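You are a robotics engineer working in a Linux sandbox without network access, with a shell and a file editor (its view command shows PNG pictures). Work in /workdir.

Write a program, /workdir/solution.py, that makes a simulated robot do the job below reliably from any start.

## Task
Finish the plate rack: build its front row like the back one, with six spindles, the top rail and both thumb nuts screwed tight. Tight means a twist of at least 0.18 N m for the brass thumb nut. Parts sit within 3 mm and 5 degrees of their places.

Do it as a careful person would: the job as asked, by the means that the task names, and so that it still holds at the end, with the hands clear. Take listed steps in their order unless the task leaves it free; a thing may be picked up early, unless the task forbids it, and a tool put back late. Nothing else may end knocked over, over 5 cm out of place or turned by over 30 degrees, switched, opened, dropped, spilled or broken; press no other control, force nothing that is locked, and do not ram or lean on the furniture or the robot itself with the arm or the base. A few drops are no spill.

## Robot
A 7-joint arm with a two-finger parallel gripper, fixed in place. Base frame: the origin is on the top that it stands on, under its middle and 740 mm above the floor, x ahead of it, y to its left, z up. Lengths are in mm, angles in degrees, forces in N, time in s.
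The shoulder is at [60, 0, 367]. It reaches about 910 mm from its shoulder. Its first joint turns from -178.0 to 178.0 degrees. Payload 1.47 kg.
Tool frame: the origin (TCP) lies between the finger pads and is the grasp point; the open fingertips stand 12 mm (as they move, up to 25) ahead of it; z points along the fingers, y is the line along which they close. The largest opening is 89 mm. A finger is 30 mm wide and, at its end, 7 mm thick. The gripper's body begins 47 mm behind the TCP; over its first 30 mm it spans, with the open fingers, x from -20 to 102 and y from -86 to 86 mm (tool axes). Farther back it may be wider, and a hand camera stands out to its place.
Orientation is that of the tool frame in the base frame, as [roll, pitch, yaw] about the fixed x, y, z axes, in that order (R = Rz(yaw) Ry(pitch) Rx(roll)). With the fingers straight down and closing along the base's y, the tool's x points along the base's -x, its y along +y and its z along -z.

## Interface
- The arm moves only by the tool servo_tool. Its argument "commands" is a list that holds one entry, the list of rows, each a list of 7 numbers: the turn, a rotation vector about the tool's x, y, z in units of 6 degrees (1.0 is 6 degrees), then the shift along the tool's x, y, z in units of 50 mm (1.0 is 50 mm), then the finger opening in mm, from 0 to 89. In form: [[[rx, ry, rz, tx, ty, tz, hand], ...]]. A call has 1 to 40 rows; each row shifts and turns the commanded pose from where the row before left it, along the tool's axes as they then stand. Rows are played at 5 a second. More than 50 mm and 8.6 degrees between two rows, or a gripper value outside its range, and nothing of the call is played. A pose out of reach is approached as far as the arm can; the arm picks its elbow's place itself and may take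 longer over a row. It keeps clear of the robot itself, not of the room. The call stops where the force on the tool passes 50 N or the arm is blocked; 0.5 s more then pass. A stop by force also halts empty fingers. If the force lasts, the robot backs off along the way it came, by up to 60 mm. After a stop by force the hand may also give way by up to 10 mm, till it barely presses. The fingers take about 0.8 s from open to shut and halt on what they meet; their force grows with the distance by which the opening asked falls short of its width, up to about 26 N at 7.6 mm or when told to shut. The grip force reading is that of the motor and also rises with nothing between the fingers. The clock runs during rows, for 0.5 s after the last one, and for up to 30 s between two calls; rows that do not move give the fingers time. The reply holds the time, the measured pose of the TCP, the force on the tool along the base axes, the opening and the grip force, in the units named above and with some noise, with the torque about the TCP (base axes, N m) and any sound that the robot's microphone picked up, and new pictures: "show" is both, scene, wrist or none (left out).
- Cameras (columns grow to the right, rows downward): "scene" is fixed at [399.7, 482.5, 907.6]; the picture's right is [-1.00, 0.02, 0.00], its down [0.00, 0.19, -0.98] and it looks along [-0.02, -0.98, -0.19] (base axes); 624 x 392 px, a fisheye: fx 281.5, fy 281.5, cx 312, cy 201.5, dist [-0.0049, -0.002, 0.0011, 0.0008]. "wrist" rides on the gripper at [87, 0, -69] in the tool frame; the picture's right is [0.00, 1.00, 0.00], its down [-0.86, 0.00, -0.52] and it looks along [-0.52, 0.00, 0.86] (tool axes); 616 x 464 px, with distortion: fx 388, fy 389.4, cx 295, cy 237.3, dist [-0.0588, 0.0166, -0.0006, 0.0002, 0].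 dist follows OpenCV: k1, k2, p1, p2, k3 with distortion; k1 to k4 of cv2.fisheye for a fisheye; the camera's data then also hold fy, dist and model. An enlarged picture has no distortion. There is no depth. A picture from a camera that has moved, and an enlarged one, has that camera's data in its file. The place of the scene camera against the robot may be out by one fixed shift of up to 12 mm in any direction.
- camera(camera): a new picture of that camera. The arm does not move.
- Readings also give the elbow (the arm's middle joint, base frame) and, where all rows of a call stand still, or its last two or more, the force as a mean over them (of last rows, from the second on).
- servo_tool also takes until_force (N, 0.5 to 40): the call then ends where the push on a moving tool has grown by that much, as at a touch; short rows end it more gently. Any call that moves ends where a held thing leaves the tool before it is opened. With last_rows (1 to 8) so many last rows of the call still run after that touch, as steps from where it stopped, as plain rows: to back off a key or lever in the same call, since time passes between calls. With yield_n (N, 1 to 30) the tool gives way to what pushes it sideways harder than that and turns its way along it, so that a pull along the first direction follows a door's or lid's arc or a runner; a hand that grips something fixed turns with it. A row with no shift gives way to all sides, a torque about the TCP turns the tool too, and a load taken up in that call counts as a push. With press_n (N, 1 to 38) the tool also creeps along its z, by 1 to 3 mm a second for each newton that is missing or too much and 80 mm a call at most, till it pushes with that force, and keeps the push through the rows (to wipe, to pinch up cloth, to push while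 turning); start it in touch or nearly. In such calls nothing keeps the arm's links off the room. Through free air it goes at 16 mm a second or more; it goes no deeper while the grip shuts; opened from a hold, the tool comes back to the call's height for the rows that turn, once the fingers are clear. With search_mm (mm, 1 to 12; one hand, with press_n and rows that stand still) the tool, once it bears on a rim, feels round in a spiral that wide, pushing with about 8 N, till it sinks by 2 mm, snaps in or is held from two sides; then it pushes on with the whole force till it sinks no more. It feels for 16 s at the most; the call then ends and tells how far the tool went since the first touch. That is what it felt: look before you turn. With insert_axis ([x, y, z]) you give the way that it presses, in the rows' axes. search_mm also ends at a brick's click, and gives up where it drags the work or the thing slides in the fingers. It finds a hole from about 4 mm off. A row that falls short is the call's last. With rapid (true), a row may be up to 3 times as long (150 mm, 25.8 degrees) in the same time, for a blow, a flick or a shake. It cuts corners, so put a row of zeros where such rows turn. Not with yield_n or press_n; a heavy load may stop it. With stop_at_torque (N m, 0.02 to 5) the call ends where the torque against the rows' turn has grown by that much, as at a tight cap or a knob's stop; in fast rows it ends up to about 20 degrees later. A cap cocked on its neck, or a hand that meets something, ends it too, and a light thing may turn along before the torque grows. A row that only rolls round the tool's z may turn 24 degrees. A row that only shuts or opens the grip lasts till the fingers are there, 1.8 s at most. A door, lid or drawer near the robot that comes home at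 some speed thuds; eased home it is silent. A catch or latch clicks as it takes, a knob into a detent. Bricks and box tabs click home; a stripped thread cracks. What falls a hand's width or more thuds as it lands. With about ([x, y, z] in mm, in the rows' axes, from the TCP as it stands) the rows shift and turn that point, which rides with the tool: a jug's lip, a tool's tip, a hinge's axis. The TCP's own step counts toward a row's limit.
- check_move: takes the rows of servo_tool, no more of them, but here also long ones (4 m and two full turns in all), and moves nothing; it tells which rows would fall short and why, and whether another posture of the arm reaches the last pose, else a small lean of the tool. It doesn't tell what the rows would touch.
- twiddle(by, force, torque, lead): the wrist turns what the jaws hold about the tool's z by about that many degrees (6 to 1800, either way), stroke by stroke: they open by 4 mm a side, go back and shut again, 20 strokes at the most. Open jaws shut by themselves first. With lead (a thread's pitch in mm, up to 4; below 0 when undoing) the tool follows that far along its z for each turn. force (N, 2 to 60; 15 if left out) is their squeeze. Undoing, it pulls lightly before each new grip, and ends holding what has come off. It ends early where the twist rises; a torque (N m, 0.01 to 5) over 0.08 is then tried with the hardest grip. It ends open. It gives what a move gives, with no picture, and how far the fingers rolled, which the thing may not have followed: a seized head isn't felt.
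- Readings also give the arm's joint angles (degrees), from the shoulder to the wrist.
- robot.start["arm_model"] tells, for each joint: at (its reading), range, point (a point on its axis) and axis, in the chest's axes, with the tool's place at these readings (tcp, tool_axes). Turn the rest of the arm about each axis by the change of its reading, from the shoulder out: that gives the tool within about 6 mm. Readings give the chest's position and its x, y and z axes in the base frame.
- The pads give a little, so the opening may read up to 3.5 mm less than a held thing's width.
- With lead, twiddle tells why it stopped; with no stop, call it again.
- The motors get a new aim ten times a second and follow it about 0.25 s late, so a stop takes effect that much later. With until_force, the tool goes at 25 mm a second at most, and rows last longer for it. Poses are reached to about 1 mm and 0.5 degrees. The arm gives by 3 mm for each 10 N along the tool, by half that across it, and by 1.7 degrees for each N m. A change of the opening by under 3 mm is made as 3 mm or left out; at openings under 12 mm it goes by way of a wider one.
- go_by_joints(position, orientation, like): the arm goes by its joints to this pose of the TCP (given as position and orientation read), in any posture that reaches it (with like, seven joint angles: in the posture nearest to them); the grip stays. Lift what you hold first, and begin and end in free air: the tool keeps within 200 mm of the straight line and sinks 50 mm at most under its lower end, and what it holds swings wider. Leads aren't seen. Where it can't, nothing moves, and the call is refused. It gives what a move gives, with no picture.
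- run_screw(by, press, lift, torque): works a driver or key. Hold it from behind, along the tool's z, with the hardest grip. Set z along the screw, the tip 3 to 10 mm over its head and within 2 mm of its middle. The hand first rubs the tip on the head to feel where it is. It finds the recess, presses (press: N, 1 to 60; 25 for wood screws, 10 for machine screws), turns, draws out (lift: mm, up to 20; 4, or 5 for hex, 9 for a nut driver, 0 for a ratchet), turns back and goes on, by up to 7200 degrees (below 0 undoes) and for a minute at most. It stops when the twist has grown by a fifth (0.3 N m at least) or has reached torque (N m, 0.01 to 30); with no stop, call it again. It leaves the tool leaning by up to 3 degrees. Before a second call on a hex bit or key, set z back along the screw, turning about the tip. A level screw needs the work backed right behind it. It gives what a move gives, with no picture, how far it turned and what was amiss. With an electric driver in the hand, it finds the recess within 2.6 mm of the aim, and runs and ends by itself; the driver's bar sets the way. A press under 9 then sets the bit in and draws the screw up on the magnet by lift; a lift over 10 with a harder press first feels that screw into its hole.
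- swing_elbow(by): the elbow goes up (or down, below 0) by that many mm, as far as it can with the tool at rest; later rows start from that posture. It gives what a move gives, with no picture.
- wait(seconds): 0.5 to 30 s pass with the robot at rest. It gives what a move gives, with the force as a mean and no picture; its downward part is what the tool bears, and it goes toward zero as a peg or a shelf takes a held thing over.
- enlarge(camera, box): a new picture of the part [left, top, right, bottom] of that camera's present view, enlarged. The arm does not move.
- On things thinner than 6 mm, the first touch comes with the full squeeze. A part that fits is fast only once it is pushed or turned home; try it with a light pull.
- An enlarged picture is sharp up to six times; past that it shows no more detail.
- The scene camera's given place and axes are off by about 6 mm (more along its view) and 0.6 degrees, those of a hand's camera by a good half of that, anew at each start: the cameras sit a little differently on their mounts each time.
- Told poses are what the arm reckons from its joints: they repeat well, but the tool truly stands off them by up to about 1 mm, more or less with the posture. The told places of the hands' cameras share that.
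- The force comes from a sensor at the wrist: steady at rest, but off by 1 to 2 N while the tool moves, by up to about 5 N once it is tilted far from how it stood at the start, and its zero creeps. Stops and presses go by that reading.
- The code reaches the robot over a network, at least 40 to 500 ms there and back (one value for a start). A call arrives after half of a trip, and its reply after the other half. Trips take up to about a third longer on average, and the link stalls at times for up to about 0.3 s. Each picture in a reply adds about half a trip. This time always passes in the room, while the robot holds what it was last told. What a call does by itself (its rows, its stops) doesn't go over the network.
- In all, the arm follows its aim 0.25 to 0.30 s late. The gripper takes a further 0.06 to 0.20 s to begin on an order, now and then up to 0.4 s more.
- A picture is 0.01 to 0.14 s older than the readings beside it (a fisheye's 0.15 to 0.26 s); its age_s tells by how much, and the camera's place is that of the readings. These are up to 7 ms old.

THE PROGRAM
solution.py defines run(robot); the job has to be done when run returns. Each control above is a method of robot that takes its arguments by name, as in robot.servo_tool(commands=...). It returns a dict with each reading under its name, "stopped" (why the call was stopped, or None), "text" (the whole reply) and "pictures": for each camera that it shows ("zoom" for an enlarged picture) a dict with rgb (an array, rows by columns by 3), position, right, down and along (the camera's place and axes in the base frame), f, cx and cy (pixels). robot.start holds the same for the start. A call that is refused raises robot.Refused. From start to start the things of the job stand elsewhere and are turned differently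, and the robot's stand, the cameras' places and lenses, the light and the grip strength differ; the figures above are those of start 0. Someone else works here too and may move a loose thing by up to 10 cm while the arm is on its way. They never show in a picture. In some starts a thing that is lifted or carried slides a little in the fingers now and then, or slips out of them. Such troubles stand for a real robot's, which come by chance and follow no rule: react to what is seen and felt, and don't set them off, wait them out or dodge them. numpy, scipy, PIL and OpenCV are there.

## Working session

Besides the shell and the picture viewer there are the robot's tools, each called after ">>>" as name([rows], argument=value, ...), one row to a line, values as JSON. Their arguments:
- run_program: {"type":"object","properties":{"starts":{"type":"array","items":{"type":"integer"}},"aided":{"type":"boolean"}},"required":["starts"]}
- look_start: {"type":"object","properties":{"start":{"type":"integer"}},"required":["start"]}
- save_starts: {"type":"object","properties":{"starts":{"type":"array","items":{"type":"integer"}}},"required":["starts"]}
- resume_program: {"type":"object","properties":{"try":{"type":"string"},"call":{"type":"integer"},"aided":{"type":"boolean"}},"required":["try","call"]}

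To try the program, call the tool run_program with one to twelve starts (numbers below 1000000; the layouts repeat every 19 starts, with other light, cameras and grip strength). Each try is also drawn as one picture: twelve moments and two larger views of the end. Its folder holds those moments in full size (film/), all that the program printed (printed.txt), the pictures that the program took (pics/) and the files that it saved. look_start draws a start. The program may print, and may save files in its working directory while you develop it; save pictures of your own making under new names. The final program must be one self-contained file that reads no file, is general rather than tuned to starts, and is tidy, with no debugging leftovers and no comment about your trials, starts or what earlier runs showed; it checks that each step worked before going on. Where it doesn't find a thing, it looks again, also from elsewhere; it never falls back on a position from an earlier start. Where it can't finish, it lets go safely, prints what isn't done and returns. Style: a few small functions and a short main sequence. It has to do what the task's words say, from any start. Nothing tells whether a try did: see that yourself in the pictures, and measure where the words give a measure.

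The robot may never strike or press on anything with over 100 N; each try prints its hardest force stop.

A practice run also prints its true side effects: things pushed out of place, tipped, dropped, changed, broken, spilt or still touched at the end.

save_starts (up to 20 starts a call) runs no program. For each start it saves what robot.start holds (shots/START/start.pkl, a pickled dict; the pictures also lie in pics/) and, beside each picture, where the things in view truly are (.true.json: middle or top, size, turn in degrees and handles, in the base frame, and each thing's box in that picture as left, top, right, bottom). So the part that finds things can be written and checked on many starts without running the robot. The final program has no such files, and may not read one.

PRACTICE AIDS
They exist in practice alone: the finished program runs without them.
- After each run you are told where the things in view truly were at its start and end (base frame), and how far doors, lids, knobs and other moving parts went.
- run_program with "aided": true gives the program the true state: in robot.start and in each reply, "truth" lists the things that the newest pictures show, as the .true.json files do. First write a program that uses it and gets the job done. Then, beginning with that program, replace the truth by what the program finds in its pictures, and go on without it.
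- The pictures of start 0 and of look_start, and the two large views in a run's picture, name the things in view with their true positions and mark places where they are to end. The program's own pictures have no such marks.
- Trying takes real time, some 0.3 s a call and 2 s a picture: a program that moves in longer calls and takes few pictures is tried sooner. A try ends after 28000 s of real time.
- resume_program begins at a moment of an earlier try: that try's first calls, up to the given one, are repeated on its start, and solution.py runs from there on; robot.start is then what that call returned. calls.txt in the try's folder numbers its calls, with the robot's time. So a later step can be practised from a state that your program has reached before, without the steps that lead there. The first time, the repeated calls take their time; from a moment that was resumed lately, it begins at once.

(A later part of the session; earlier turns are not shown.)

```bash
cd /workdir; cat src/a_head.py src/b_vision.py
```

```text
"""Finish the plate rack: six spindles, the top rail and two thumb nuts.

Everything is found with the hand camera. The rack's holes and dowel ends locate the rack and
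calibrate that camera. Each part is measured just before it is taken and again in the fingers
just before it is fitted. Poses are 4 x 4 matrices in the base frame; mm and degrees throughout.
"""
from itertools import combinations

import cv2
import numpy as np
from scipy import ndimage
from scipy.optimize import least_squares
from scipy.spatial import cKDTree
from scipy.spatial.transform import Rotation

# The kit. The rack's frame has x along the rows, y towards the finished row, z up from the mat.
ROW = np.arange(-105.0, 106.0, 42.0)
FRONT, BACK, POST = -60.0, 60.0, 147.0
BASE_TOP, HOLE_FLOOR, RAIL_TOP, STUD_TIP = 22.0, 4.0, 178.0, 191.0
HOLES = np.array([[x, FRONT, BASE_TOP - 0.5] for x in ROW])
DOWELS = np.array([[x, BACK, RAIL_TOP] for x in ROW])
SPINDLE_LENGTH, RAIL_HEIGHT, NUT_HEIGHT = 172.0, 18.0, 16.0
TABLE, HOLDER_TOP, RAIL_REST = -14.0, 24.0, 10.0
NUT_LEAD_IN, THREAD_PITCH, TIGHT_TORQUE = 7.0, 1.0, 0.27
CLEAR = 245.0  # height of the TCP at which the empty hand passes over the whole kit

# The robot.
SHOULDER = np.array([60.0, 0.0, 367.0])
UPPER_ARM, FOREARM, FOREARM_KINK, WRIST_OFFSET, HAND_LENGTH = 297.7, 351.2, 12.75, 76.0, 247.0
PLINTH = (0.0, 47.0, 0.0), (260.0, 315.0, 100.0)
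FINGERTIP = 25.2
CAMERA_TILT = 31.0
UP = np.array([0.0, 0.0, 1.0])


class Trouble(Exception):
    """A step did not work as it should."""


# ---------------------------------------------------------------- geometry

def pose(position=(0, 0, 0), turn=(0, 0, 0)):
    """A pose from a position and a rotation vector."""
    T = np.eye(4)
    T[:3, :3] = Rotation.from_rotvec(np.radians(turn)).as_matrix()
    T[:3, 3] = position
    return T


def upright(position, yaw):
    return pose(position, (0, 0, yaw))


def pointing_down(position, yaw, lean=0.0):
    """A tool pose with its x towards yaw and the fingers swung that way by lean."""
    return upright(position, yaw) @ pose(turn=(180, 0, 0)) @ pose(turn=(0, lean, 0))


def raised(T, height):
    return pose(UP * height) @ T


def backed(T, distance):
    return T @ pose((0, 0, -distance))


def inverse(T):
    return np.linalg.inv(T)


def apply(T, points):
    return np.asarray(points, float) @ T[:3, :3].T + T[:3, 3]


def turn_of(T):
    return np.degrees(Rotation.from_matrix(T[:3, :3]).as_rotvec())


def heading(vector):
    return np.degrees(np.arctan2(vector[..., 1], vector[..., 0]))


def bearing(point):
    return heading(point - SHOULDER)


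def radius(point):
    return np.hypot(*(point - SHOULDER)[:2])


def polar(distance, angle, z):
    return apply(upright((*SHOULDER[:2], z), angle), (distance, 0, 0))


def wrapped(angle):
    return (angle + 180) % 360 - 180


def unit(vector):
    return vector / np.maximum(np.linalg.norm(vector, axis=-1, keepdims=True), 1e-9)


def dot(a, b):
    return np.sum(a * b, -1, keepdims=True)


def angle_about(axis, a, b):
    return np.degrees(np.arctan2(dot(np.cross(a, b), axis), dot(a, b)))[..., 0]


def distance(a, b):
    return np.linalg.norm((a - b)[:3, 3])


def in_world(poses, points):
    """Points of a body at each of a stack of its poses."""
    return points @ np.swapaxes(poses[..., :3, :3], -1, -2) + poses[..., None, :3, 3]


# ---------------------------------------------------------------- pictures

class View:
    """A picture of the hand camera, with the camera's corrected pose."""

    def __init__(self, picture, told, correction, opening=np.inf):
        self.rgb = picture["rgb"].astype(np.float32)
        self.light = np.log(self.rgb @ np.float32([0.5, 0.4, 0.1]) + 12)
        self.tint = np.log(cv2.GaussianBlur(self.rgb, (0, 0), 0.7) + 12)
        self.smooth = cv2.GaussianBlur(self.tint, (0, 0), 0.7)
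        self.focal = np.array([picture["f"], picture.get("fy", picture["f"])])
        self.centre = np.array([picture["cx"], picture["cy"]])
        self.dist = np.array(picture.get("dist", np.zeros(5)), float)
        self.told, self.opening = told, opening
        self.pose = told @ correction

    @property
    def eye(self):
        return self.pose[:3, 3]

    def project(self, points):
        local = (np.asarray(points, float) - self.eye) @ self.pose[:3, :3]
        x, y = np.moveaxis(np.clip(local[..., :2] / np.maximum(local[..., 2:], 1e-3), -2, 2), -1, 0)
        k1, k2, p1, p2, k3 = self.dist
        r2 = x * x + y * y
        gain = 1 + r2 * (k1 + r2 * (k2 + r2 * k3))
        bent = np.stack([x * gain + 2 * p1 * x * y + p2 * (r2 + 2 * x * x),
                         y * gain + 2 * p2 * x * y + p1 * (r2 + 2 * y * y)], -1)
        return bent * self.focal + self.centre

    def rays(self, pixels):
        bent = (np.reshape(pixels, (-1, 1, 2)) - self.centre) / self.focal
        flat = cv2.undistortPoints(bent, np.eye(3), self.dist).reshape(-1, 2)
        return np.column_stack([flat, np.ones(len(flat))]) @ self.pose[:3, :3].T

    def at_height(self, pixels, z):
        rays = self.rays(pixels)
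        return self.eye + rays * ((z - self.eye[2]) / np.minimum(rays[:, 2:], -0.01))

    def scale(self, points):
        """Pixels for each mm at these points."""
        return self.focal[0] / np.maximum((points - self.eye) @ self.pose[:3, 2], 1.0)

    def contains(self, pixels):
        """Whether pixels lie in the picture and clear of the fingers."""
        x, y = np.moveaxis((pixels - self.centre) / self.focal, -1, 0)
        inside = np.all((pixels > 2) & (pixels < np.array(self.light.shape[::-1]) - 3), -1)
        beside = abs(x) - self.opening / 250
        return inside & ((y < 0.1) | (beside < 0) | (beside > 0.05 + 0.8 * y))

    def sample(self, layer, points):
        return read(layer, self.project(points))


def read(layer, pixels):
    """The values of an image at a two-dimensional array of pixels."""
    return cv2.remap(layer, pixels.astype(np.float32), None, cv2.INTER_LINEAR,
                     borderMode=cv2.BORDER_REPLICATE)


def grid(xs, ys, z=0.0):
    x, y = np.meshgrid(xs, ys)
    return np.stack([x, y, np.full(x.shape, float(z))], -1)


def peaks(score, spacing, floor):
    """The indices of the local maxima of an array, best first."""
    found = np.argwhere((score == ndimage.maximum_filter(score, spacing)) & (score > floor))
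    return found[np.argsort(-score[tuple(found.T)])]


def stand_out(layer, inside, around):
    """How much higher a layer is under one mask than under another, at each place."""
    return cv2.filter2D(layer, -1, np.float32(inside / inside.sum() - around / around.sum()))


# ---------------------------------------------------------------- round marks: holes and dowel ends

def blobs(view, sign):
    """Pixels and radii of the dark (sign -1) or light (sign 1) round spots in a picture."""
    sigmas = 2 * 1.3 ** np.arange(8)
    roundness = []
    for sigma in sigmas:
        smooth = cv2.GaussianBlur(-sign * view.light, (0, 0), sigma)
        xx, yy, xy = (cv2.Sobel(smooth, -1, *order) / 4 for order in ((2, 0), (0, 2), (1, 1)))
        roundness.append(sigma ** 2 * ((xx + yy) / 2 - np.hypot((xx - yy) / 2, xy)))
    found = peaks(np.array(roundness), (5, 7, 7), 0.05)[:120]
    return found[:, :0:-1].astype(float), 1.41 * sigmas[found[:, 0]]


def level_rows(view, pixels, radii):
    """The two ends of every level row of six spots that has the spindles' spacing and size."""
    rays = view.rays(pixels)
    drop = np.maximum(-rays[:, 2], 0.05)
    spots, sizes = rays[:, :2] / drop[:, None], radii / view.focal[0] / drop
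    a, b = np.triu_indices(len(spots), 1)
    depth = np.ptp(ROW) / np.maximum(np.linalg.norm(spots[a] - spots[b], axis=1), 1e-6)
    between = spots[a, None] + np.linspace(0.2, 0.8, 4)[:, None] * (spots[b] - spots[a])[:, None]
    misses = cKDTree(spots).query(between)[0] * depth[:, None]
    good = (((misses < 3).sum(1) >= 3) & (depth > 90) & (depth < 900)
            & (abs(sizes[a] * depth - 6.5) < 3.5) & (abs(sizes[b] * depth - 6.5) < 3.5))
    return [[view.eye + d * np.append(spots[k], -1) for k in (i, j)]
            for i, j, d in zip(a[good], b[good], depth[good])]


def spot_rack(view):
    """The likeliest pose of the rack in a picture, and how many of its twelve marks agree."""
    kinds = [(marks, *blobs(view, sign)) for marks, sign in ((HOLES, -1), (DOWELS, 1))]
    kinds = [kind for kind in kinds if len(kind[1]) >= 5]

    def agreement(rack):
        total = 0.0
        for marks, pixels, _ in kinds:
            marks = apply(rack, marks)
            misses = cKDTree(view.at_height(pixels, marks[0, 2])).query(marks)[0]
            total += np.maximum(0, 1 - (misses / 12) ** 2).sum()
        return total

    guesses = [upright((a + b) / 2, heading(b - a) + flip) @ pose(-marks.mean(0))
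               for marks, pixels, radii in kinds
               for a, b in level_rows(view, pixels, radii) for flip in (0, 180)]
    return max(((g, agreement(g)) for g in guesses), key=lambda g: g[1], default=(None, 0.0))


def find_disc(view, near, size, sign, reach):
    """The middle of a level dark or light disc of radius size within reach of a point, or None."""
    step = 0.5
    span = np.arange(-int((reach + 1.6 * size) / step), int((reach + 1.6 * size) / step) + 1) * step
    patch = grid(span, span)
    away = np.linalg.norm(patch, axis=-1)
    score = stand_out(sign * view.sample(view.light, near + patch), away < 0.9 * size,
                      (away > 1.1 * size) & (away < 1.45 * size))
    middle = near + patch.reshape(-1, 3)[np.argmax(np.where(away <= reach, score, -9))]
    spokes, radii = circle(1.0, count=40)[0], np.linspace(0.55, 1.45, 37) * size
    terms = np.column_stack([spokes[:, :2], np.ones(len(spokes))])
    for _ in range(2):
        profiles = sign * view.sample(view.light, middle + spokes[:, None] * radii[:, None])
        fall = -ndimage.gaussian_filter1d(profiles, 2, order=1, mode="nearest")
        steepest = np.maximum(fall - 0.6 * fall.max(1, keepdims=True), 1e-9)
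        rim, weight = steepest @ radii / steepest.sum(1), np.ones(len(spokes))
        for _ in range(5):
            dx, dy, found_size = np.linalg.lstsq(terms * weight[:, None], rim * weight, rcond=None)[0]
            error = rim - terms @ (dx, dy, found_size)
            weight = 1 / np.hypot(1, error / 0.25)
        middle = middle + (dx, dy, 0)
    clear = (abs(error) < 0.7) & (profiles[:, :8].mean(1) - profiles[:, -8:].mean(1) > 0.2)
    whole = view.contains(view.project(middle + size * spokes)).all()
    return middle if whole and clear.mean() > 0.8 and abs(found_size / size - 1) < 0.2 else None


def sighting(view, rack):
    """A view, the rack's marks that it shows near their places, and their pixels."""
    pairs = [(mark, find_disc(view, apply(rack, mark), size, sign, 8))
             for marks, size, sign in ((HOLES, 6.0, -1), (DOWELS, 5.4, 1)) for mark in marks]
    pairs = np.reshape([pair for pair in pairs if pair[1] is not None], (-1, 2, 3))
    return view, pairs[:, 0], view.project(pairs[:, 1])


def calibrate(sightings, correction, rack, freedom):
    """The camera's correction and the rack's pose that fit the sightings best, and the misfit.

    freedom is how far the camera and the rack's height may be off."""
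    def unpack(x):
        return correction @ pose(x[:3], x[3:6]), rack @ upright((*x[7:9], x[6]), x[9])

    def misfit(x):
        correction, placed = unpack(x)
        errors = [x[:7] * (1, 1, 1, 1, 1, 1, 0.1) / freedom]
        for view, marks, pixels in sightings:
            view.pose = view.told @ correction
            points = apply(placed, marks)
            errors.append(((view.project(points) - pixels) / view.scale(points)[:, None]).ravel())
        return np.concatenate(errors)

    best = least_squares(misfit, np.zeros(10), loss="soft_l1", f_scale=0.3)
    return *unpack(best.x), np.median(abs(best.fun[7:]))


# ---------------------------------------------------------------- outlines of the parts
# An outline is a pair of arrays in the part's frame: points, and the directions along it there.

def circle(size, centre=(0, 0, 0), count=24, towards=0.0, arc=360.0):
    angles = np.radians(towards + arc * ((np.arange(count) + 0.5) / count - 0.5))
    spokes = np.column_stack([np.cos(angles), np.sin(angles), np.zeros(count)])
    return centre + size * spokes, np.cross(UP, spokes)


def line(start, end, count):
    return np.linspace(start, end, count), np.tile(unit(np.subtract(end, start, dtype=float)), (count, 1))


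def joined(*outlines):
    return tuple(np.concatenate(arrays) for arrays in zip(*outlines))


def rectangle(length, width, z, counts):
    corners = np.array([(x * length / 2, y * width / 2, z) for x, y in ((-1, -1), (1, -1), (1, 1), (-1, 1))])
    return joined(*(line(a + 2 * unit(b - a), b - 2 * unit(b - a), count)
                    for a, b, count in zip(corners, np.roll(corners, -1, 0), 2 * counts)))


def flanks(eye, size, low, high, count):
    """The two edges of an upright cylinder as they are seen from eye."""
    side = size * unit(np.cross(UP, eye))
    return joined(*(line(s * side + UP * low, s * side + UP * high, count) for s in (-1, 1)))


def across(view, poses, outline):
    """The pixels of an outline at each of the poses, and steps of one mm across it there."""
    points = in_world(poses, outline[0])
    pixels = view.project(points)
    tangent = unit(view.project(in_world(poses, outline[0] + 0.1 * outline[1])) - pixels)
    return pixels, tangent[..., ::-1] * (1, -1) * view.scale(points)[..., None]


def edge_support(view, poses, outline, width):
    """For each pose, from 0 to 1: how clearly the picture has edges along the outline, within width."""
    support = []
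    for batch in np.array_split(poses, len(poses) // 4000 + 1):
        pixels, steps = across(view, batch, outline)
        over, along = (np.linalg.norm(read(view.smooth, pixels + step) - read(view.smooth, pixels - step), axis=-1)
                       for step in (width * steps, width * steps[..., ::-1] * (1, -1)))
        support.append(np.mean(np.maximum(over - along, 0) / (over + 0.08) * view.contains(pixels), -1))
    return np.concatenate(support)


def nearest_edges(view, T, outline, reach):
    """For each point of an outline: the pixel of the clearest edge nearby, the way across, a weight."""
    (pixels,), (steps,) = across(view, T[None], outline)
    offsets = np.linspace(-1.5 * reach, 1.5 * reach, 61)
    profiles = read(view.rgb, pixels[:, None] + steps[:, None] * offsets[:, None])
    blur = max(2.0, 0.6 / (view.scale(apply(T, outline[0].mean(0))) * (offsets[1] - offsets[0])))
    slope = np.linalg.norm(ndimage.gaussian_filter1d(profiles, blur, 1, order=1, mode="nearest"), axis=-1)
    best = np.argmax(slope * np.exp(-0.5 * (offsets / reach) ** 2), 1)[:, None]
    height = np.take_along_axis(slope, best, 1)
    crest = np.maximum(slope - 0.7 * height, 1e-9) * (abs(np.arange(61) - best) <= 2 * blur)
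    contrast = 2.5 * blur * height[:, 0] / (2 * profiles.mean((1, 2)) + 40)
    weight = contrast ** 2 / (contrast ** 2 + 0.06 ** 2) * view.contains(pixels)
    found = pixels + steps * (crest @ offsets / crest.sum(1))[:, None]
    return found, steps / (np.sum(steps ** 2, 1, keepdims=True) + 1e-9), weight


def fit_outline(views, shape, guess, freedom, reach=1.5):
    """The pose near guess at which shape(eye) lies on the pictures' edges, and the share that does.

    freedom tells how far the part may be off along and about each of its own axes."""
    outlines = [shape(apply(inverse(guess), view.eye)) for view in views]
    x = np.zeros(6)

    def placed(x):
        return guess @ pose(*(x * freedom).reshape(2, 3))

    def gaps(x, edges):
        return np.concatenate([np.sum((view.project(apply(placed(x), outline[0])) - found) * way, 1)
                               for view, outline, (found, way, _) in zip(views, outlines, edges)])

    for within in (reach, 0.6 * reach, 0.4 * reach):
        edges = [nearest_edges(view, placed(x), outline, within) for view, outline in zip(views, outlines)]
        weight = np.concatenate([edge[2] for edge in edges])
        for _ in range(4):
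            gap = gaps(x, edges)
            slopes = np.column_stack([(gaps(x + d, edges) - gap) / 0.01 for d in 0.01 * np.eye(6)])
            trust = weight / (1 + (gap / (0.3 * within)) ** 2) / 0.4 ** 2
            x = x - np.linalg.solve(slopes.T * trust @ slopes + np.eye(6), slopes.T * trust @ gap + x)
    seen = sum(view.contains(view.project(apply(placed(x), o[0]))).sum() for view, o in zip(views, outlines))
    return placed(x), np.sum(weight * (abs(gaps(x, edges)) < 0.3 * reach)) / max(seen, 20)


def refit(views, shape, guess, others, freedom, reach=2.0):
    """As fit_outline, but where that fits poorly it also tries the likeliest of some other poses."""
    best, share = fit_outline(views, shape, guess, freedom, reach)
    if share > 0.75:
        return best, share
    support = sum(edge_support(view, others, shape(apply(inverse(guess), view.eye)), 1.0) for view in views)
    ends, fits = in_world(others, shape(UP)[0][::10]), [(best, share, 0.12)]
    for _ in range(6):
        k = np.argmax(support)
        fits.append((*fit_outline(views, shape, others[k], freedom, reach), 0.0))
        support[abs(ends - ends[k]).max((1, 2)) < 5] = 0
    return max(fits, key=lambda fit: fit[1] + fit[2])[:2]
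```

```bash
cd /workdir; cat src/c_parts.py src/d_arm.py src/e_plan.py
```

```text
# ---------------------------------------------------------------- the kinds of part
# Each has its frame in the middle of its underside. masks(|x|, |y|) are the part and its
# surroundings seen from above, hue is what sets it off, grips are poses of the tool on it,
# and sink is how far it goes down into its place.

IN_HAND = (1.5, 1, 1.5, 0.4, 1, 0.2)


def slides(xs, zs, turns):
    """The ways in which a part may have moved between the pads, in the tool's frame."""
    return np.reshape(np.array([pose((x, 0, z)) for x in xs for z in zs])[:, None]
                      @ [pose(turn=(0, turn, 0)) for turn in turns], (-1, 4, 4))


def pinch(x, low, lean, roll=0):
    """A tool pose on a part, with the lowest corner of the fingertips at the height low."""
    corner = 15 * abs(np.sin(np.radians(lean))) + 26 * abs(np.sin(np.radians(roll)))
    return (pose((x, 0, 9), (roll, 0, 0)) @ pointing_down(UP * (low + corner - 9), 0, lean)
            @ pose((0, 0, -FINGERTIP)))


class Holder:
    size, hue, contrast, turns = (36.3, 36.3, HOLDER_TOP), (0.5, 0, 0.5), 0.4, (0,)

    @staticmethod
    def masks(x, y):
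        return (np.maximum(x, y) < 15) & (np.hypot(x, y) > 9), abs(np.maximum(x, y) - 24) < 4

    @staticmethod
    def outline(eye):
        return rectangle(*Holder.size, [7, 7])


class Spindle:
    name, size, opening, hover, sink = "spindle", (12.0, 12.0, SPINDLE_LENGTH), 30.0, 66.0, BASE_TOP - HOLE_FLOOR
    grips = [pointing_down(UP * SPINDLE_LENGTH, 0, lean) @ pose((max(lean, 0) / 4 - 4, 0, 16))
             for lean in (0, 12, -12, 24, -24)]
    symmetry, stand_off = range(0, 360, 15), (0, 14, 32)
    put_turns = [side + turn for side in (-90, 90) for turn in (-30, 30, -45, 45)]

    @staticmethod
    def socket(eye):
        return circle(6.2, UP * (Spindle.sink - 0.5), 32)

    @staticmethod
    def end(eye, z=SPINDLE_LENGTH):
        """The edges of a chamfered end that can be seen from eye."""
        outward = 1 if z else -1
        facing = (eye[2] - z) * outward / (np.hypot(*eye[:2]) + 1)
        arc = 2 * np.degrees(np.arccos(np.clip(-0.64 * facing, -1, 1)))
        face = circle(4.4, (0, 0, z), 20, heading(eye), 360 if facing > 0.15 else arc)
        shoulder = circle(6.0, (0, 0, z - 2.5 * outward), 16, heading(eye), max(arc, 160))
        return joined(face, shoulder) if arc > 60 else shoulder

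    @staticmethod
    def outline(eye):
        return joined(flanks(eye, 6.0, 4, SPINDLE_LENGTH - 4, 20), Spindle.end(eye), Spindle.end(eye, 0))


class Rail:
    name, size, opening, hover, sink = "top rail", (330.0, 28.0, RAIL_HEIGHT), 38.0, 80.0, STUD_TIP - RAIL_TOP + RAIL_HEIGHT
    hue, contrast, turns = (1, -2, 1), 0.08, range(-90, 90, 3)
    grips = [pinch(x, -7, lean, roll) for x in (0, -42, 42) for lean in (0, 12, -12, 24, -24, 36)
             for roll in (0, 5, -5, 10, -10)]
    symmetry = put_turns = (0, 180)
    stand_off = (0, 0, 53)
    slides = slides(range(-20, 21, 2), range(-2, 21, 2), range(-20, 21, 1))

    @staticmethod
    def masks(x, y):
        return (x < 163) & (y < 12), (x < 180) & (y < 25) & ((x > 167) | (y > 17))

    @staticmethod
    def outline(eye):
        holes = [circle(size, (x, 0, RAIL_HEIGHT - depth), 12) for x in ROW for size, depth in ((6.4, 2), (8.4, 0))]
        return joined(rectangle(*Rail.size, [34, 6]), *holes)


class Nut:
    name, size, opening, hover, sink = "thumb nut", (25.0, 25.0, NUT_HEIGHT), 42.0, 60.0, NUT_LEAD_IN
    hue, contrast, turns = (0, 1, -1), 0.33, (0,)
    grips = [pinch(0, 2, lean) for lean in (0, 12, -12, 24, -24, 33)]
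    symmetry = put_turns = range(0, 360, 15)
    stand_off = (-13, 0, 29)
    slides = slides(np.arange(-12, 13, 1.5), np.arange(-3, 14, 1.5), range(-30, 31, 6))

    @staticmethod
    def masks(x, y):
        return abs(np.hypot(x, y) - 8) < 4, abs(np.hypot(x, y) - 18) < 4

    @staticmethod
    def socket(eye):
        return joined(circle(2.1, UP * NUT_LEAD_IN, 16), flanks(eye, 2.9, -4, NUT_LEAD_IN - 1.5, 8))

    @staticmethod
    def outline(eye):
        near = 5.2 if np.hypot(*eye[:2]) > 12 else 15.2
        return joined(circle(3.3, (0, 0, NUT_HEIGHT), 16), circle(12.4, (0, 0, near), 10, heading(eye), 120),
                      circle(12.5, (0, 0, 15.2), 16, heading(-eye), 180))


# ---------------------------------------------------------------- finding parts that lie level

MAP = grid(*[np.arange(-270, 271, 1.5)] * 2)


def top_view(views, frame, hue):
    """A map of a hue on a level plane; the median of the views hides what stands higher."""
    pixels = [view.project(apply(frame, MAP)) for view in views]
    maps = np.ma.array([read(view.tint @ np.float32(hue), p) for view, p in zip(views, pixels)],
                       mask=[~view.contains(p) for view, p in zip(views, pixels)])
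    merged = np.ma.median(maps, 0)
    return np.float32(merged.filled(np.ma.median(merged)))


def find_level(views, frame, kind):
    """The poses of the things of a kind that stand on the plane of a frame, clearest first."""
    layer, scores = top_view(views, raised(frame, kind.size[2]), kind.hue), []
    for turn in kind.turns:
        inside, around = kind.masks(*np.moveaxis(abs(apply(upright((0, 0, 0), -turn), MAP)), -1, 0)[:2])
        window = ndimage.find_objects(np.uint8(around))[0]
        scores.append(stand_out(layer, inside[window], around[window]))
    fits = [(*fit_outline(views, kind.outline, frame @ upright(MAP[i, j], kind.turns[k]), (3, 3, 0.2, 0.1, 0.1, 3), 3),
             scores[k][i, j]) for k, i, j in peaks(np.array(scores), (99, 15, 15), kind.contrast)[:12]]
    log('level', kind.__name__, [(round(float(s), 2), round(float(c), 2)) for _, s, c in fits[:5]])
    return [T for T, support, contrast in sorted(fits, key=lambda fit: -fit[1] * fit[2]) if support > 0.5]


# ---------------------------------------------------------------- finding a spindle in the fingers

def swung(spindle, angles):
    """Poses of a spindle that has swung about its top."""
    top = pose(UP * SPINDLE_LENGTH)
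    return spindle @ top @ [pose(turn=(0, angle, 0)) for angle in angles] @ inverse(top)


def end_support(view, poses, z):
    """For each pose: how well it shows a spindle's end at z, with plain maple leading up to it."""
    eye = apply(inverse(poses[len(poses) // 2]), view.eye)
    side = 6 * unit(eye * (1, 1, 0)) + UP * abs(z - np.arange(4.0, 20))[:, None]
    colours = view.sample(view.tint, in_world(poses, side))
    warmth = np.clip(np.min(colours[..., 0] - colours[..., 2], 1) / 0.3, 0, 1)
    plain = 1 / (1 + (np.max(abs(np.diff(colours[..., 0])), 1) / 0.25) ** 2)
    return edge_support(view, poses, Spindle.end(eye, z), 0.45) * warmth * plain


def top_pattern(view, spindle):
    """The edges round a held spindle's top, to tell by whether it has moved since another picture."""
    top, patch = apply(spindle, UP * SPINDLE_LENGTH), grid(np.arange(-4, 4, 0.25), np.arange(-9, 5, 0.25))
    light = read(view.light, view.project(top) + view.scale(top) * patch[..., :2])
    slope = ndimage.gaussian_filter(light, (1.5, 2), order=(1, 0), mode="nearest").ravel()
    return np.sqrt(abs(slope - np.median(slope)))


def follow_top(view, spindle):
    """The spindle, slid along itself to where the picture shows its top."""
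    moves = slides(range(-6, 7, 2), -np.arange(-4, 46, 0.4), [0])
    support = np.max([end_support(view, spindle @ moves @ inverse(spindle) @ T, SPINDLE_LENGTH)
                      for T in swung(spindle, (0, -10, 10, -20, 20))], 0)
    rows = view.project(in_world(spindle @ moves, UP[None] * SPINDLE_LENGTH))[:, 0, 1]
    top, aside = apply(spindle, UP * SPINDLE_LENGTH), abs(moves[:, 0, 3])
    unmoved = abs(rows - view.project(top)[1]) < 1.5 * view.scale(top)
    best = np.argmax(support * (1 - aside / 30) * np.where(unmoved, 1.3, 1))
    return spindle if unmoved[best] else spindle @ moves[np.argmin(abs(rows - rows[best]) + 99 * aside)]


def follow_tip(views, spindle):
    """The spindle, swung to where the last picture shows its tip, and how well that fits."""
    poses, view = swung(spindle, np.arange(-35, 35, 0.15)), views[-1]
    eye = apply(inverse(spindle), view.eye)
    before, beyond = (edge_support(view, poses, flanks(eye, 6, *span, 6), 0.8) for span in ((3, 30), (-30, -6)))
    support = end_support(view, poses, 0) * (before - beyond / 2)
    fits = [(*fit_outline(views, Spindle.outline, poses[k], IN_HAND, 1.2), support[k])
            for k, in peaks(support, 15, 0)[:4]]
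    return max(fits, key=lambda fit: fit[1] + fit[2], default=(spindle, 0.0))[:2]


# ---------------------------------------------------------------- the arm

def yaw_of(tool):
    return heading(tool[:3, 1]) + 90


def twist_of(tool, near=0.0):
    """Roughly the angle of the arm's last joint at a pose."""
    return near + wrapped(bearing(tool[:3, 3]) - yaw_of(tool) - near)


def route(a, b, step, twist=0.0):
    """Poses from a to b that swing round the robot and keep its last joint within range."""
    start, end = (np.array([radius(T[:3, 3]), bearing(T[:3, 3]), T[2, 3], 0.0]) for T in (a, b))
    end[3] = end[1] - start[1] - twist_of(b) + twist_of(a, twist)
    tilt = turn_of(inverse(upright((0, 0, 0), end[3]) @ a) @ b)
    length = np.linalg.norm((end - start) * (1, np.radians(max(start[0], end[0])), 1, 0))
    count = int(max(length / step, (abs(end[3]) + np.linalg.norm(tilt)) / 8)) + 1
    level = pose(-a[:3, 3]) @ a
    return [upright(polar(*place[:3]), place[3]) @ level @ pose(turn=tilt * share)
            for share in np.arange(1, count + 1) / count for place in [start + share * (end - start)]]


def camera_pose(picture):
    T = pose(picture["position"])
    T[:3, :3] = Rotation.from_matrix(np.column_stack([picture[k] for k in ("right", "down", "along")])).as_matrix()
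    return T


class Arm:
    """The robot's controls in terms of poses; aim is the pose that its motors are told to hold.

    Of a part in the fingers, load is the kind, held the pose in the tool's frame, taken the same
    as it was at first, origin where it came from, and pattern what a spindle's top last looked like."""

    def __init__(self, robot):
        self.robot, self.reading = robot, robot.start
        self.aim, self.opening = self.tool, 89.0
        self.mount = inverse(self.tool) @ camera_pose(robot.start["pictures"]["wrist"])
        self.correction = np.eye(4)
        self.load = self.held = self.taken = self.origin = self.pattern = None

    @property
    def tool(self):
        T = pose(self.reading["position"])
        T[:3, :3] = Rotation.from_euler("xyz", self.reading["orientation"], degrees=True).as_matrix()
        return T

    @property
    def part(self):
        return self.tool @ self.held

    def bringing(self, part):
        """The tool pose that brings the held part to a pose."""
        return part @ inverse(self.held)

    def rows(self, poses):
        steps = [inverse(a) @ b for a, b in zip([self.aim, *poses], poses)]
        return [[float(x) for x in (*turn_of(s) / 6, *s[:3, 3] / 50, self.opening)] for s in steps]

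    def path(self, goals, step):
        poses = route(self.aim, goals[0], step, self.reading["joint angles"][6])
        return poses + [T for a, b in zip(goals, goals[1:]) for T in route(a, b, step)]

    def can_reach(self, goals):
        poses = self.path(goals, 45)
        sparse = poses[::-(len(poses) // 40 + 1)][::-1]
        return "would fall short" not in self.robot.check_move(commands=[self.rows(sparse)])

    def play(self, poses, **options):
        """Runs through the poses; returns why the robot stopped early, or None."""
        for first in range(0, len(poses), 40):
            batch = poses[first:first + 40]
            self.reading = self.robot.servo_tool(commands=[self.rows(batch)], **options)
            stopped = self.reading["stopped"] or next((k for k in self.reading if "out of reach" in k), None)
            self.aim = self.tool if stopped else batch[-1]
            if "left the tool" in (stopped or "") or (self.opening == 0 and self.reading["opening"] < 5):
                self.load = None
                raise Trouble("the fingers are empty")
            if stopped:
                return stopped
        return None

    def move(self, *goals, step=40):
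        """A move through free air, which ends at rest."""
        stopped = self.play(self.path(goals, step) + [goals[-1]] * 2)
        if stopped:
            raise Trouble(f"the arm was stopped: {stopped}")
        error = inverse(self.aim) @ self.tool
        if np.linalg.norm(error[:3, 3]) > 1.8 or np.linalg.norm(turn_of(error)) > 0.8:
            self.aim = self.tool

    def place(self, goal, point=(0, 0, 0)):
        """A short move that is corrected until a point of the tool stands right over its goal."""
        self.move(goal, step=15)
        for _ in range(4):
            error = apply(goal, point) - apply(self.tool, point)
            if np.hypot(*error[:2]) < 0.4:
                break
            self.move(pose(error) @ self.aim)

    def lift(self, z):
        """Takes the held part straight to a height."""
        self.move(raised(self.aim, z - (self.aim @ self.held)[2, 3]), step=12)

    def feel_down(self, depth, force, step):
        """Goes straight down until it meets something; tells whether it did."""
        return bool(self.play(self.path([raised(self.aim, -depth)], step), until_force=force))

    def grip(self, opening):
        self.opening = opening
        self.play([self.aim] * 2)

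    def release(self):
        opening, self.load = self.load.size[1] + 14, None
        self.grip(opening)

    def level_elbow(self):
        if abs(self.reading["joint angles"][2]) > 20:
            self.reading = self.robot.swing_elbow(by=300)

    def view(self, picture, opening=np.inf):
        told = camera_pose(picture)
        told[:3, 3] = (self.tool @ self.mount)[:3, 3]
        return View(picture, told, self.correction, opening)

    def look(self):
        return self.view(self.robot.camera(camera="wrist")["pictures"]["wrist"], self.reading["opening"])

    def zoom(self, point, size):
        """An enlarged picture, size mm wide, of a point that is in view."""
        lens = View(self.robot.start["pictures"]["wrist"], self.tool @ self.mount, self.correction)
        half = np.array([0.5, 0.375]) * np.clip(size * lens.scale(point), 104, 500)
        middle = np.clip(lens.project(point), half, lens.light.shape[::-1] - half)
        box = [int(x) for x in (*middle - half, *middle + half)]
        return self.view(self.robot.enlarge(camera="wrist", box=box)["pictures"]["zoom"])


# ---------------------------------------------------------------- what is in the way

def box(frame, size):
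    """The middle and the half size of a box that stands on a frame."""
    return frame @ pose(UP * size[2] / 2), np.array(size) / 2


class Kit:
    """What is known of the kit. Fitted parts are in the rack's frame, all else in the base frame."""

    def __init__(self, rack):
        self.rack, self.board, self.holders, self.loose = rack, rack, [], []
        self.fitted = [(Spindle, pose((x, BACK, HOLE_FLOOR))) for x in ROW]
        self.fitted += [(Rail, pose((0, BACK, RAIL_TOP - RAIL_HEIGHT)))]
        self.fitted += [(Nut, pose((x, BACK, RAIL_TOP))) for x in (-POST, POST)]

    def parts(self, kind):
        return [T for k, T in self.loose if k is kind]

    def forget(self, part):
        self.loose = [(kind, T) for kind, T in self.loose if T is not part]

    def boxes(self):
        rack = [((0, 0, 0), (340, 170, BASE_TOP))]
        rack += [((x, y, 0), size) for x in (-POST, POST) for y in (FRONT, BACK)
                 for size in ((22, 22, RAIL_TOP - RAIL_HEIGHT), (6, 6, STUD_TIP))]
        board = [((0, 0, TABLE - 99), (3000, 3000, 99)), ((0, -35, TABLE), (600, 320, -TABLE))]
        board += [((x, -35, 0), (8, 320, 12)) for x in (-297, 297)]
        board += [((x, -155, 0), (10, 48, RAIL_REST)) for x in (-84, 84)]
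        return ([box(self.rack @ pose(place), size) for place, size in rack]
                + [box(self.board @ pose(place), size) for place, size in board]
                + [box(self.rack @ T, kind.size) for kind, T in self.fitted]
                + [box(T, kind.size) for kind, T in self.loose + [(Holder, T) for T in self.holders]])


def hand_balls(opening):
    """The hand as balls: x, y, z, radius, and the room that each should have."""
    fingers = [(x * (16 - r), side * (opening / 2 + r), z, r, 3) for side in (-1, 1) for x in (-1, -0.3, 0.3, 1)
               for z, r in ((21.7, 3.5), (14, 3.5), (2, 6.5), (-10, 6.5), (-22, 6.5))]
    body = ([(0, side * (opening / 2 + y), z, 14) for side in (-1, 1) for y in (12, 37) for z in (-50, -68, -85)]
            + [(0, y, z, 32) for y in (-22, 22) for z in (-77, -100, -130)]
            + [(x, 0, z, 21) for x in (50, 87) for z in (-78, -92)]
            + [(-42, 0, z, 18) for z in (-95, -120)] + [(0, 0, z, 48) for z in (-170, -210, -247)])
    return np.array(fingers + [(*ball, 20) for ball in body])


def crowding(centres, radii, room, boxes):
    """A cost for each set of balls: 0 with room to spare, 10 where one touches a box."""
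    worst = 0.0
    for middle, half in boxes:
        outside = np.maximum(abs((centres - middle[:3, 3]) @ middle[:3, :3]) - half, 0)
        gaps = np.sqrt(dot(outside, outside))[..., 0] - radii
        worst = np.maximum(worst, np.max(1 - gaps / room, -1))
    return 10 * worst ** 4


# ---------------------------------------------------------------- choosing poses

def posture(tools):
    """The wrist, the elbow and the last three joint angles at tool poses, with the elbow up."""
    fingers = tools[..., :3, 2]
    hub = tools[..., :3, 3] - HAND_LENGTH * fingers
    forearm = ahead = unit((tools[..., :3, 3] - SHOULDER) * (1, 1, 0))
    for _ in range(4):
        wrist = hub - WRIST_OFFSET * unit(forearm - fingers * dot(forearm, fingers))
        reach = wrist - SHOULDER
        out, span = unit(reach * (1, 1, 0)) * np.sign(dot(reach, ahead)), np.sqrt(dot(reach, reach))
        corner = np.arccos(np.clip((FOREARM ** 2 + span ** 2 - UPPER_ARM ** 2) / (2 * FOREARM * span), -1, 1))
        slope = np.arctan2(reach[..., 2:], dot(reach, out)) - corner
        direct, forearm = (out * np.cos(a) + UP * np.sin(a) for a in (slope, slope - np.radians(FOREARM_KINK)))
    hinge = unit(np.cross(forearm, fingers))
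    angles = (angle_about(forearm, np.cross(UP, out), hinge), angle_about(hinge, forearm, fingers),
              angle_about(fingers, hinge, -tools[..., :3, 1]))
    return wrist, wrist - FOREARM * direct, angles


def stretch(tools):
    """The wrist's distance from the shoulder, and how much of that is towards the TCP."""
    reach = posture(tools)[0] - SHOULDER
    return np.linalg.norm(reach, axis=-1), dot(reach, unit((tools[..., :3, 3] - SHOULDER) * (1, 1, 0)))[..., 0]


def within_reach(tool):
    """The pose, shifted towards the robot or away from it as far as the arm's reach asks."""
    for _ in range(5):
        span, ahead = stretch(tool)
        shift = max(np.clip(span, 200, 630) - span, 40 - ahead)
        tool = pose(shift * unit((tool[:3, 3] - SHOULDER) * (1, 1, 0))) @ tool
    return tool


def strain(tools):
    """A cost that grows near the limits of the arm."""
    (span, ahead), (roll, bend, twist) = stretch(tools), posture(tools)[2]
    limits = [(span - 605) / 25, (230 - span) / 45, (50 - ahead) / 25, (35 - bend) / 18, (bend - 145) / 18,
              (abs(roll) - 110) / 30, (abs(twist) - 110) / 30]
    return np.sum(np.maximum(limits, 0) ** 4, 0) + 0.2 * (twist / 100) ** 2


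def awkwardness(tools, kit, opening):
    """The strain, and a cost for an arm that comes near the kit or low down beside the board."""
    wrist, elbow, _ = posture(tools)
    balls = np.vstack([hand_balls(opening), [(0, 0, 0, 50, 20)] * 8])
    centres = in_world(tools, balls[:, :3])
    centres[..., -8:, :] = np.linspace(wrist, elbow, 8, axis=-2)
    local = apply(inverse(kit.board), centres)
    beyond = np.linalg.norm(np.maximum(abs(local[..., :2] - (0, -35)) - (300, 160), 0), axis=-1) + balls[:, 3] / 2
    exposed = np.max(np.minimum(beyond, 200 - local[..., 2] + balls[:, 3]), -1)
    plinth = crowding(centres, balls[:, 3], 20, [box(pose(PLINTH[0]), PLINTH[1])]) / 5
    return strain(tools) + crowding(centres, *balls[:, 3:].T, kit.boxes()) + plinth + (np.maximum(exposed, 0) / 90) ** 4


def viewpoint(arm, target, away, twist=0.0, slant=0.0):
    """An easy tool pose from which the camera looks down at a point, about slant off the vertical."""
    options = []
    for extra in range(-32, 33, 8):
        tool = pointing_down((0, 0, 0), bearing(target) - twist, CAMERA_TILT + slant + extra)
        camera = tool @ arm.mount
        wanted = pose(target - away * camera[:3, 2] - camera[:3, 3]) @ tool
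        tool = within_reach(wanted)
        options.append((strain(tool) + (extra / 24) ** 2 + (distance(tool, wanted) / 60) ** 2, tool))
    return min(options, key=lambda option: option[0])[1]


def turned(T, turns):
    return np.array([T @ upright((0, 0, 0), turn) for turn in turns])


def overhead(kit, tool):
    """A pose behind the tool, high enough to pass over the kit."""
    return within_reach(backed(tool, min(tool[2, 3] - kit.rack[2, 3] - CLEAR, 0) / tool[2, 2]))


def choose_grasp(arm, kit, kind, part, goal):
    """The reachable grasp with the most room and a clear sight of the part, that also suits its goal."""
    grips = np.array(kind.grips)
    grasps = turned(part, kind.symmetry)[:, None] @ grips
    hovers = raised(grasps, kind.hover)
    later = awkwardness(raised(turned(goal, kind.put_turns)[:, None] @ grips, 20), kit, kind.opening).min(0)
    sight = np.linspace((hovers @ arm.mount)[..., :3, 3], apply(part, (0, 0, kind.size[2])), 16, axis=-2)
    cost = (awkwardness(grasps, kit, kind.opening) + awkwardness(hovers, kit, kind.opening) + later
            + crowding(sight[..., :-2, :], 0, 10, kit.boxes()) / 3 + 3 * (1 + grips[:, 2, 2]) + (grips[:, 0, 3] / 40) ** 2
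            + 8 * abs(grips[:, 2, 1]))
    for k in np.argsort(cost.ravel())[:30]:
        grasp, hover = grasps.reshape(-1, 4, 4)[k], hovers.reshape(-1, 4, 4)[k]
        log('option', kind.name, round(cost.ravel()[k], 2), 'r', radius(grasp[:3, 3]).round(), 'lean', np.degrees(np.arcsin(grasp[2, 0])).round(), 'roll', np.degrees(np.arcsin(grasp[2, 1])).round(), 'x', apply(inverse(part), grasp[:3, 3])[0].round(), 'span', stretch(grasp)[0].round(), np.round(posture(grasp)[2]))
        if cost.ravel()[k] < 25 and arm.can_reach([overhead(kit, hover), hover, grasp]):
            return grasp
    raise Trouble(f"the {kind.name} is out of reach")


def stand_off(kit, kind, goal):
    """Where a held part waits while it is measured: above its goal, or aside towards the rack's middle."""
    return goal @ pose(np.multiply(kind.stand_off, (1, np.sign(goal[:3, 1] @ kit.rack[:3, 1]), 1)))


def choose_put(arm, kit, goal):
    """The held part's goal, turned so that the hand has the most room there."""
    kind, goals = arm.load, turned(goal, arm.load.put_turns)
    tools = arm.bringing(np.array([[T, stand_off(kit, kind, T)] for T in goals]))
    swing = abs(posture(tools[:, 0])[2][2] - arm.reading["joint angles"][6])
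    return goals[np.argmin(awkwardness(tools, kit, kind.size[1]).sum(1) + swing / 500)]


def spindle_route(arm, kit, end):
    """Tool poses that carry an upright spindle to a pose: round the posts if the way is free, else over them."""
    start, held = arm.aim, arm.held
    (x0, y0, _), (x1, y1, _) = (apply(inverse(kit.rack), (T @ held)[:3, 3]) for T in (start, end))
    balls = np.array([(*apply(held, UP * z), 6, 8) for z in np.linspace(6, SPINDLE_LENGTH - 6, 14)])

    def passing(x, y):
        return pose((apply(kit.rack, (x, y, 0)) - (end @ held)[:3, 3]) * (1, 1, 0)) @ end

    for lane in (0, FRONT - 48):
        goals = [passing(np.clip(x0, -195, 195), lane), passing(x1, lane), end]
        tools = np.array(arm.path(goals, 8))
        if max(crowding(in_world(tools, balls[:, :3]), 6, 8, kit.boxes()) + awkwardness(tools, kit, 12)) < 6:
            return goals
    rise = [kit.rack[2, 3] + RAIL_TOP + NUT_HEIGHT + 14 - (T @ held)[2, 3] for T in (start, end)]
    log('HIGH ROUTE')
    return [raised(start, rise[0]), within_reach(raised(end, rise[1])), raised(end, rise[1] / 2), end]
```

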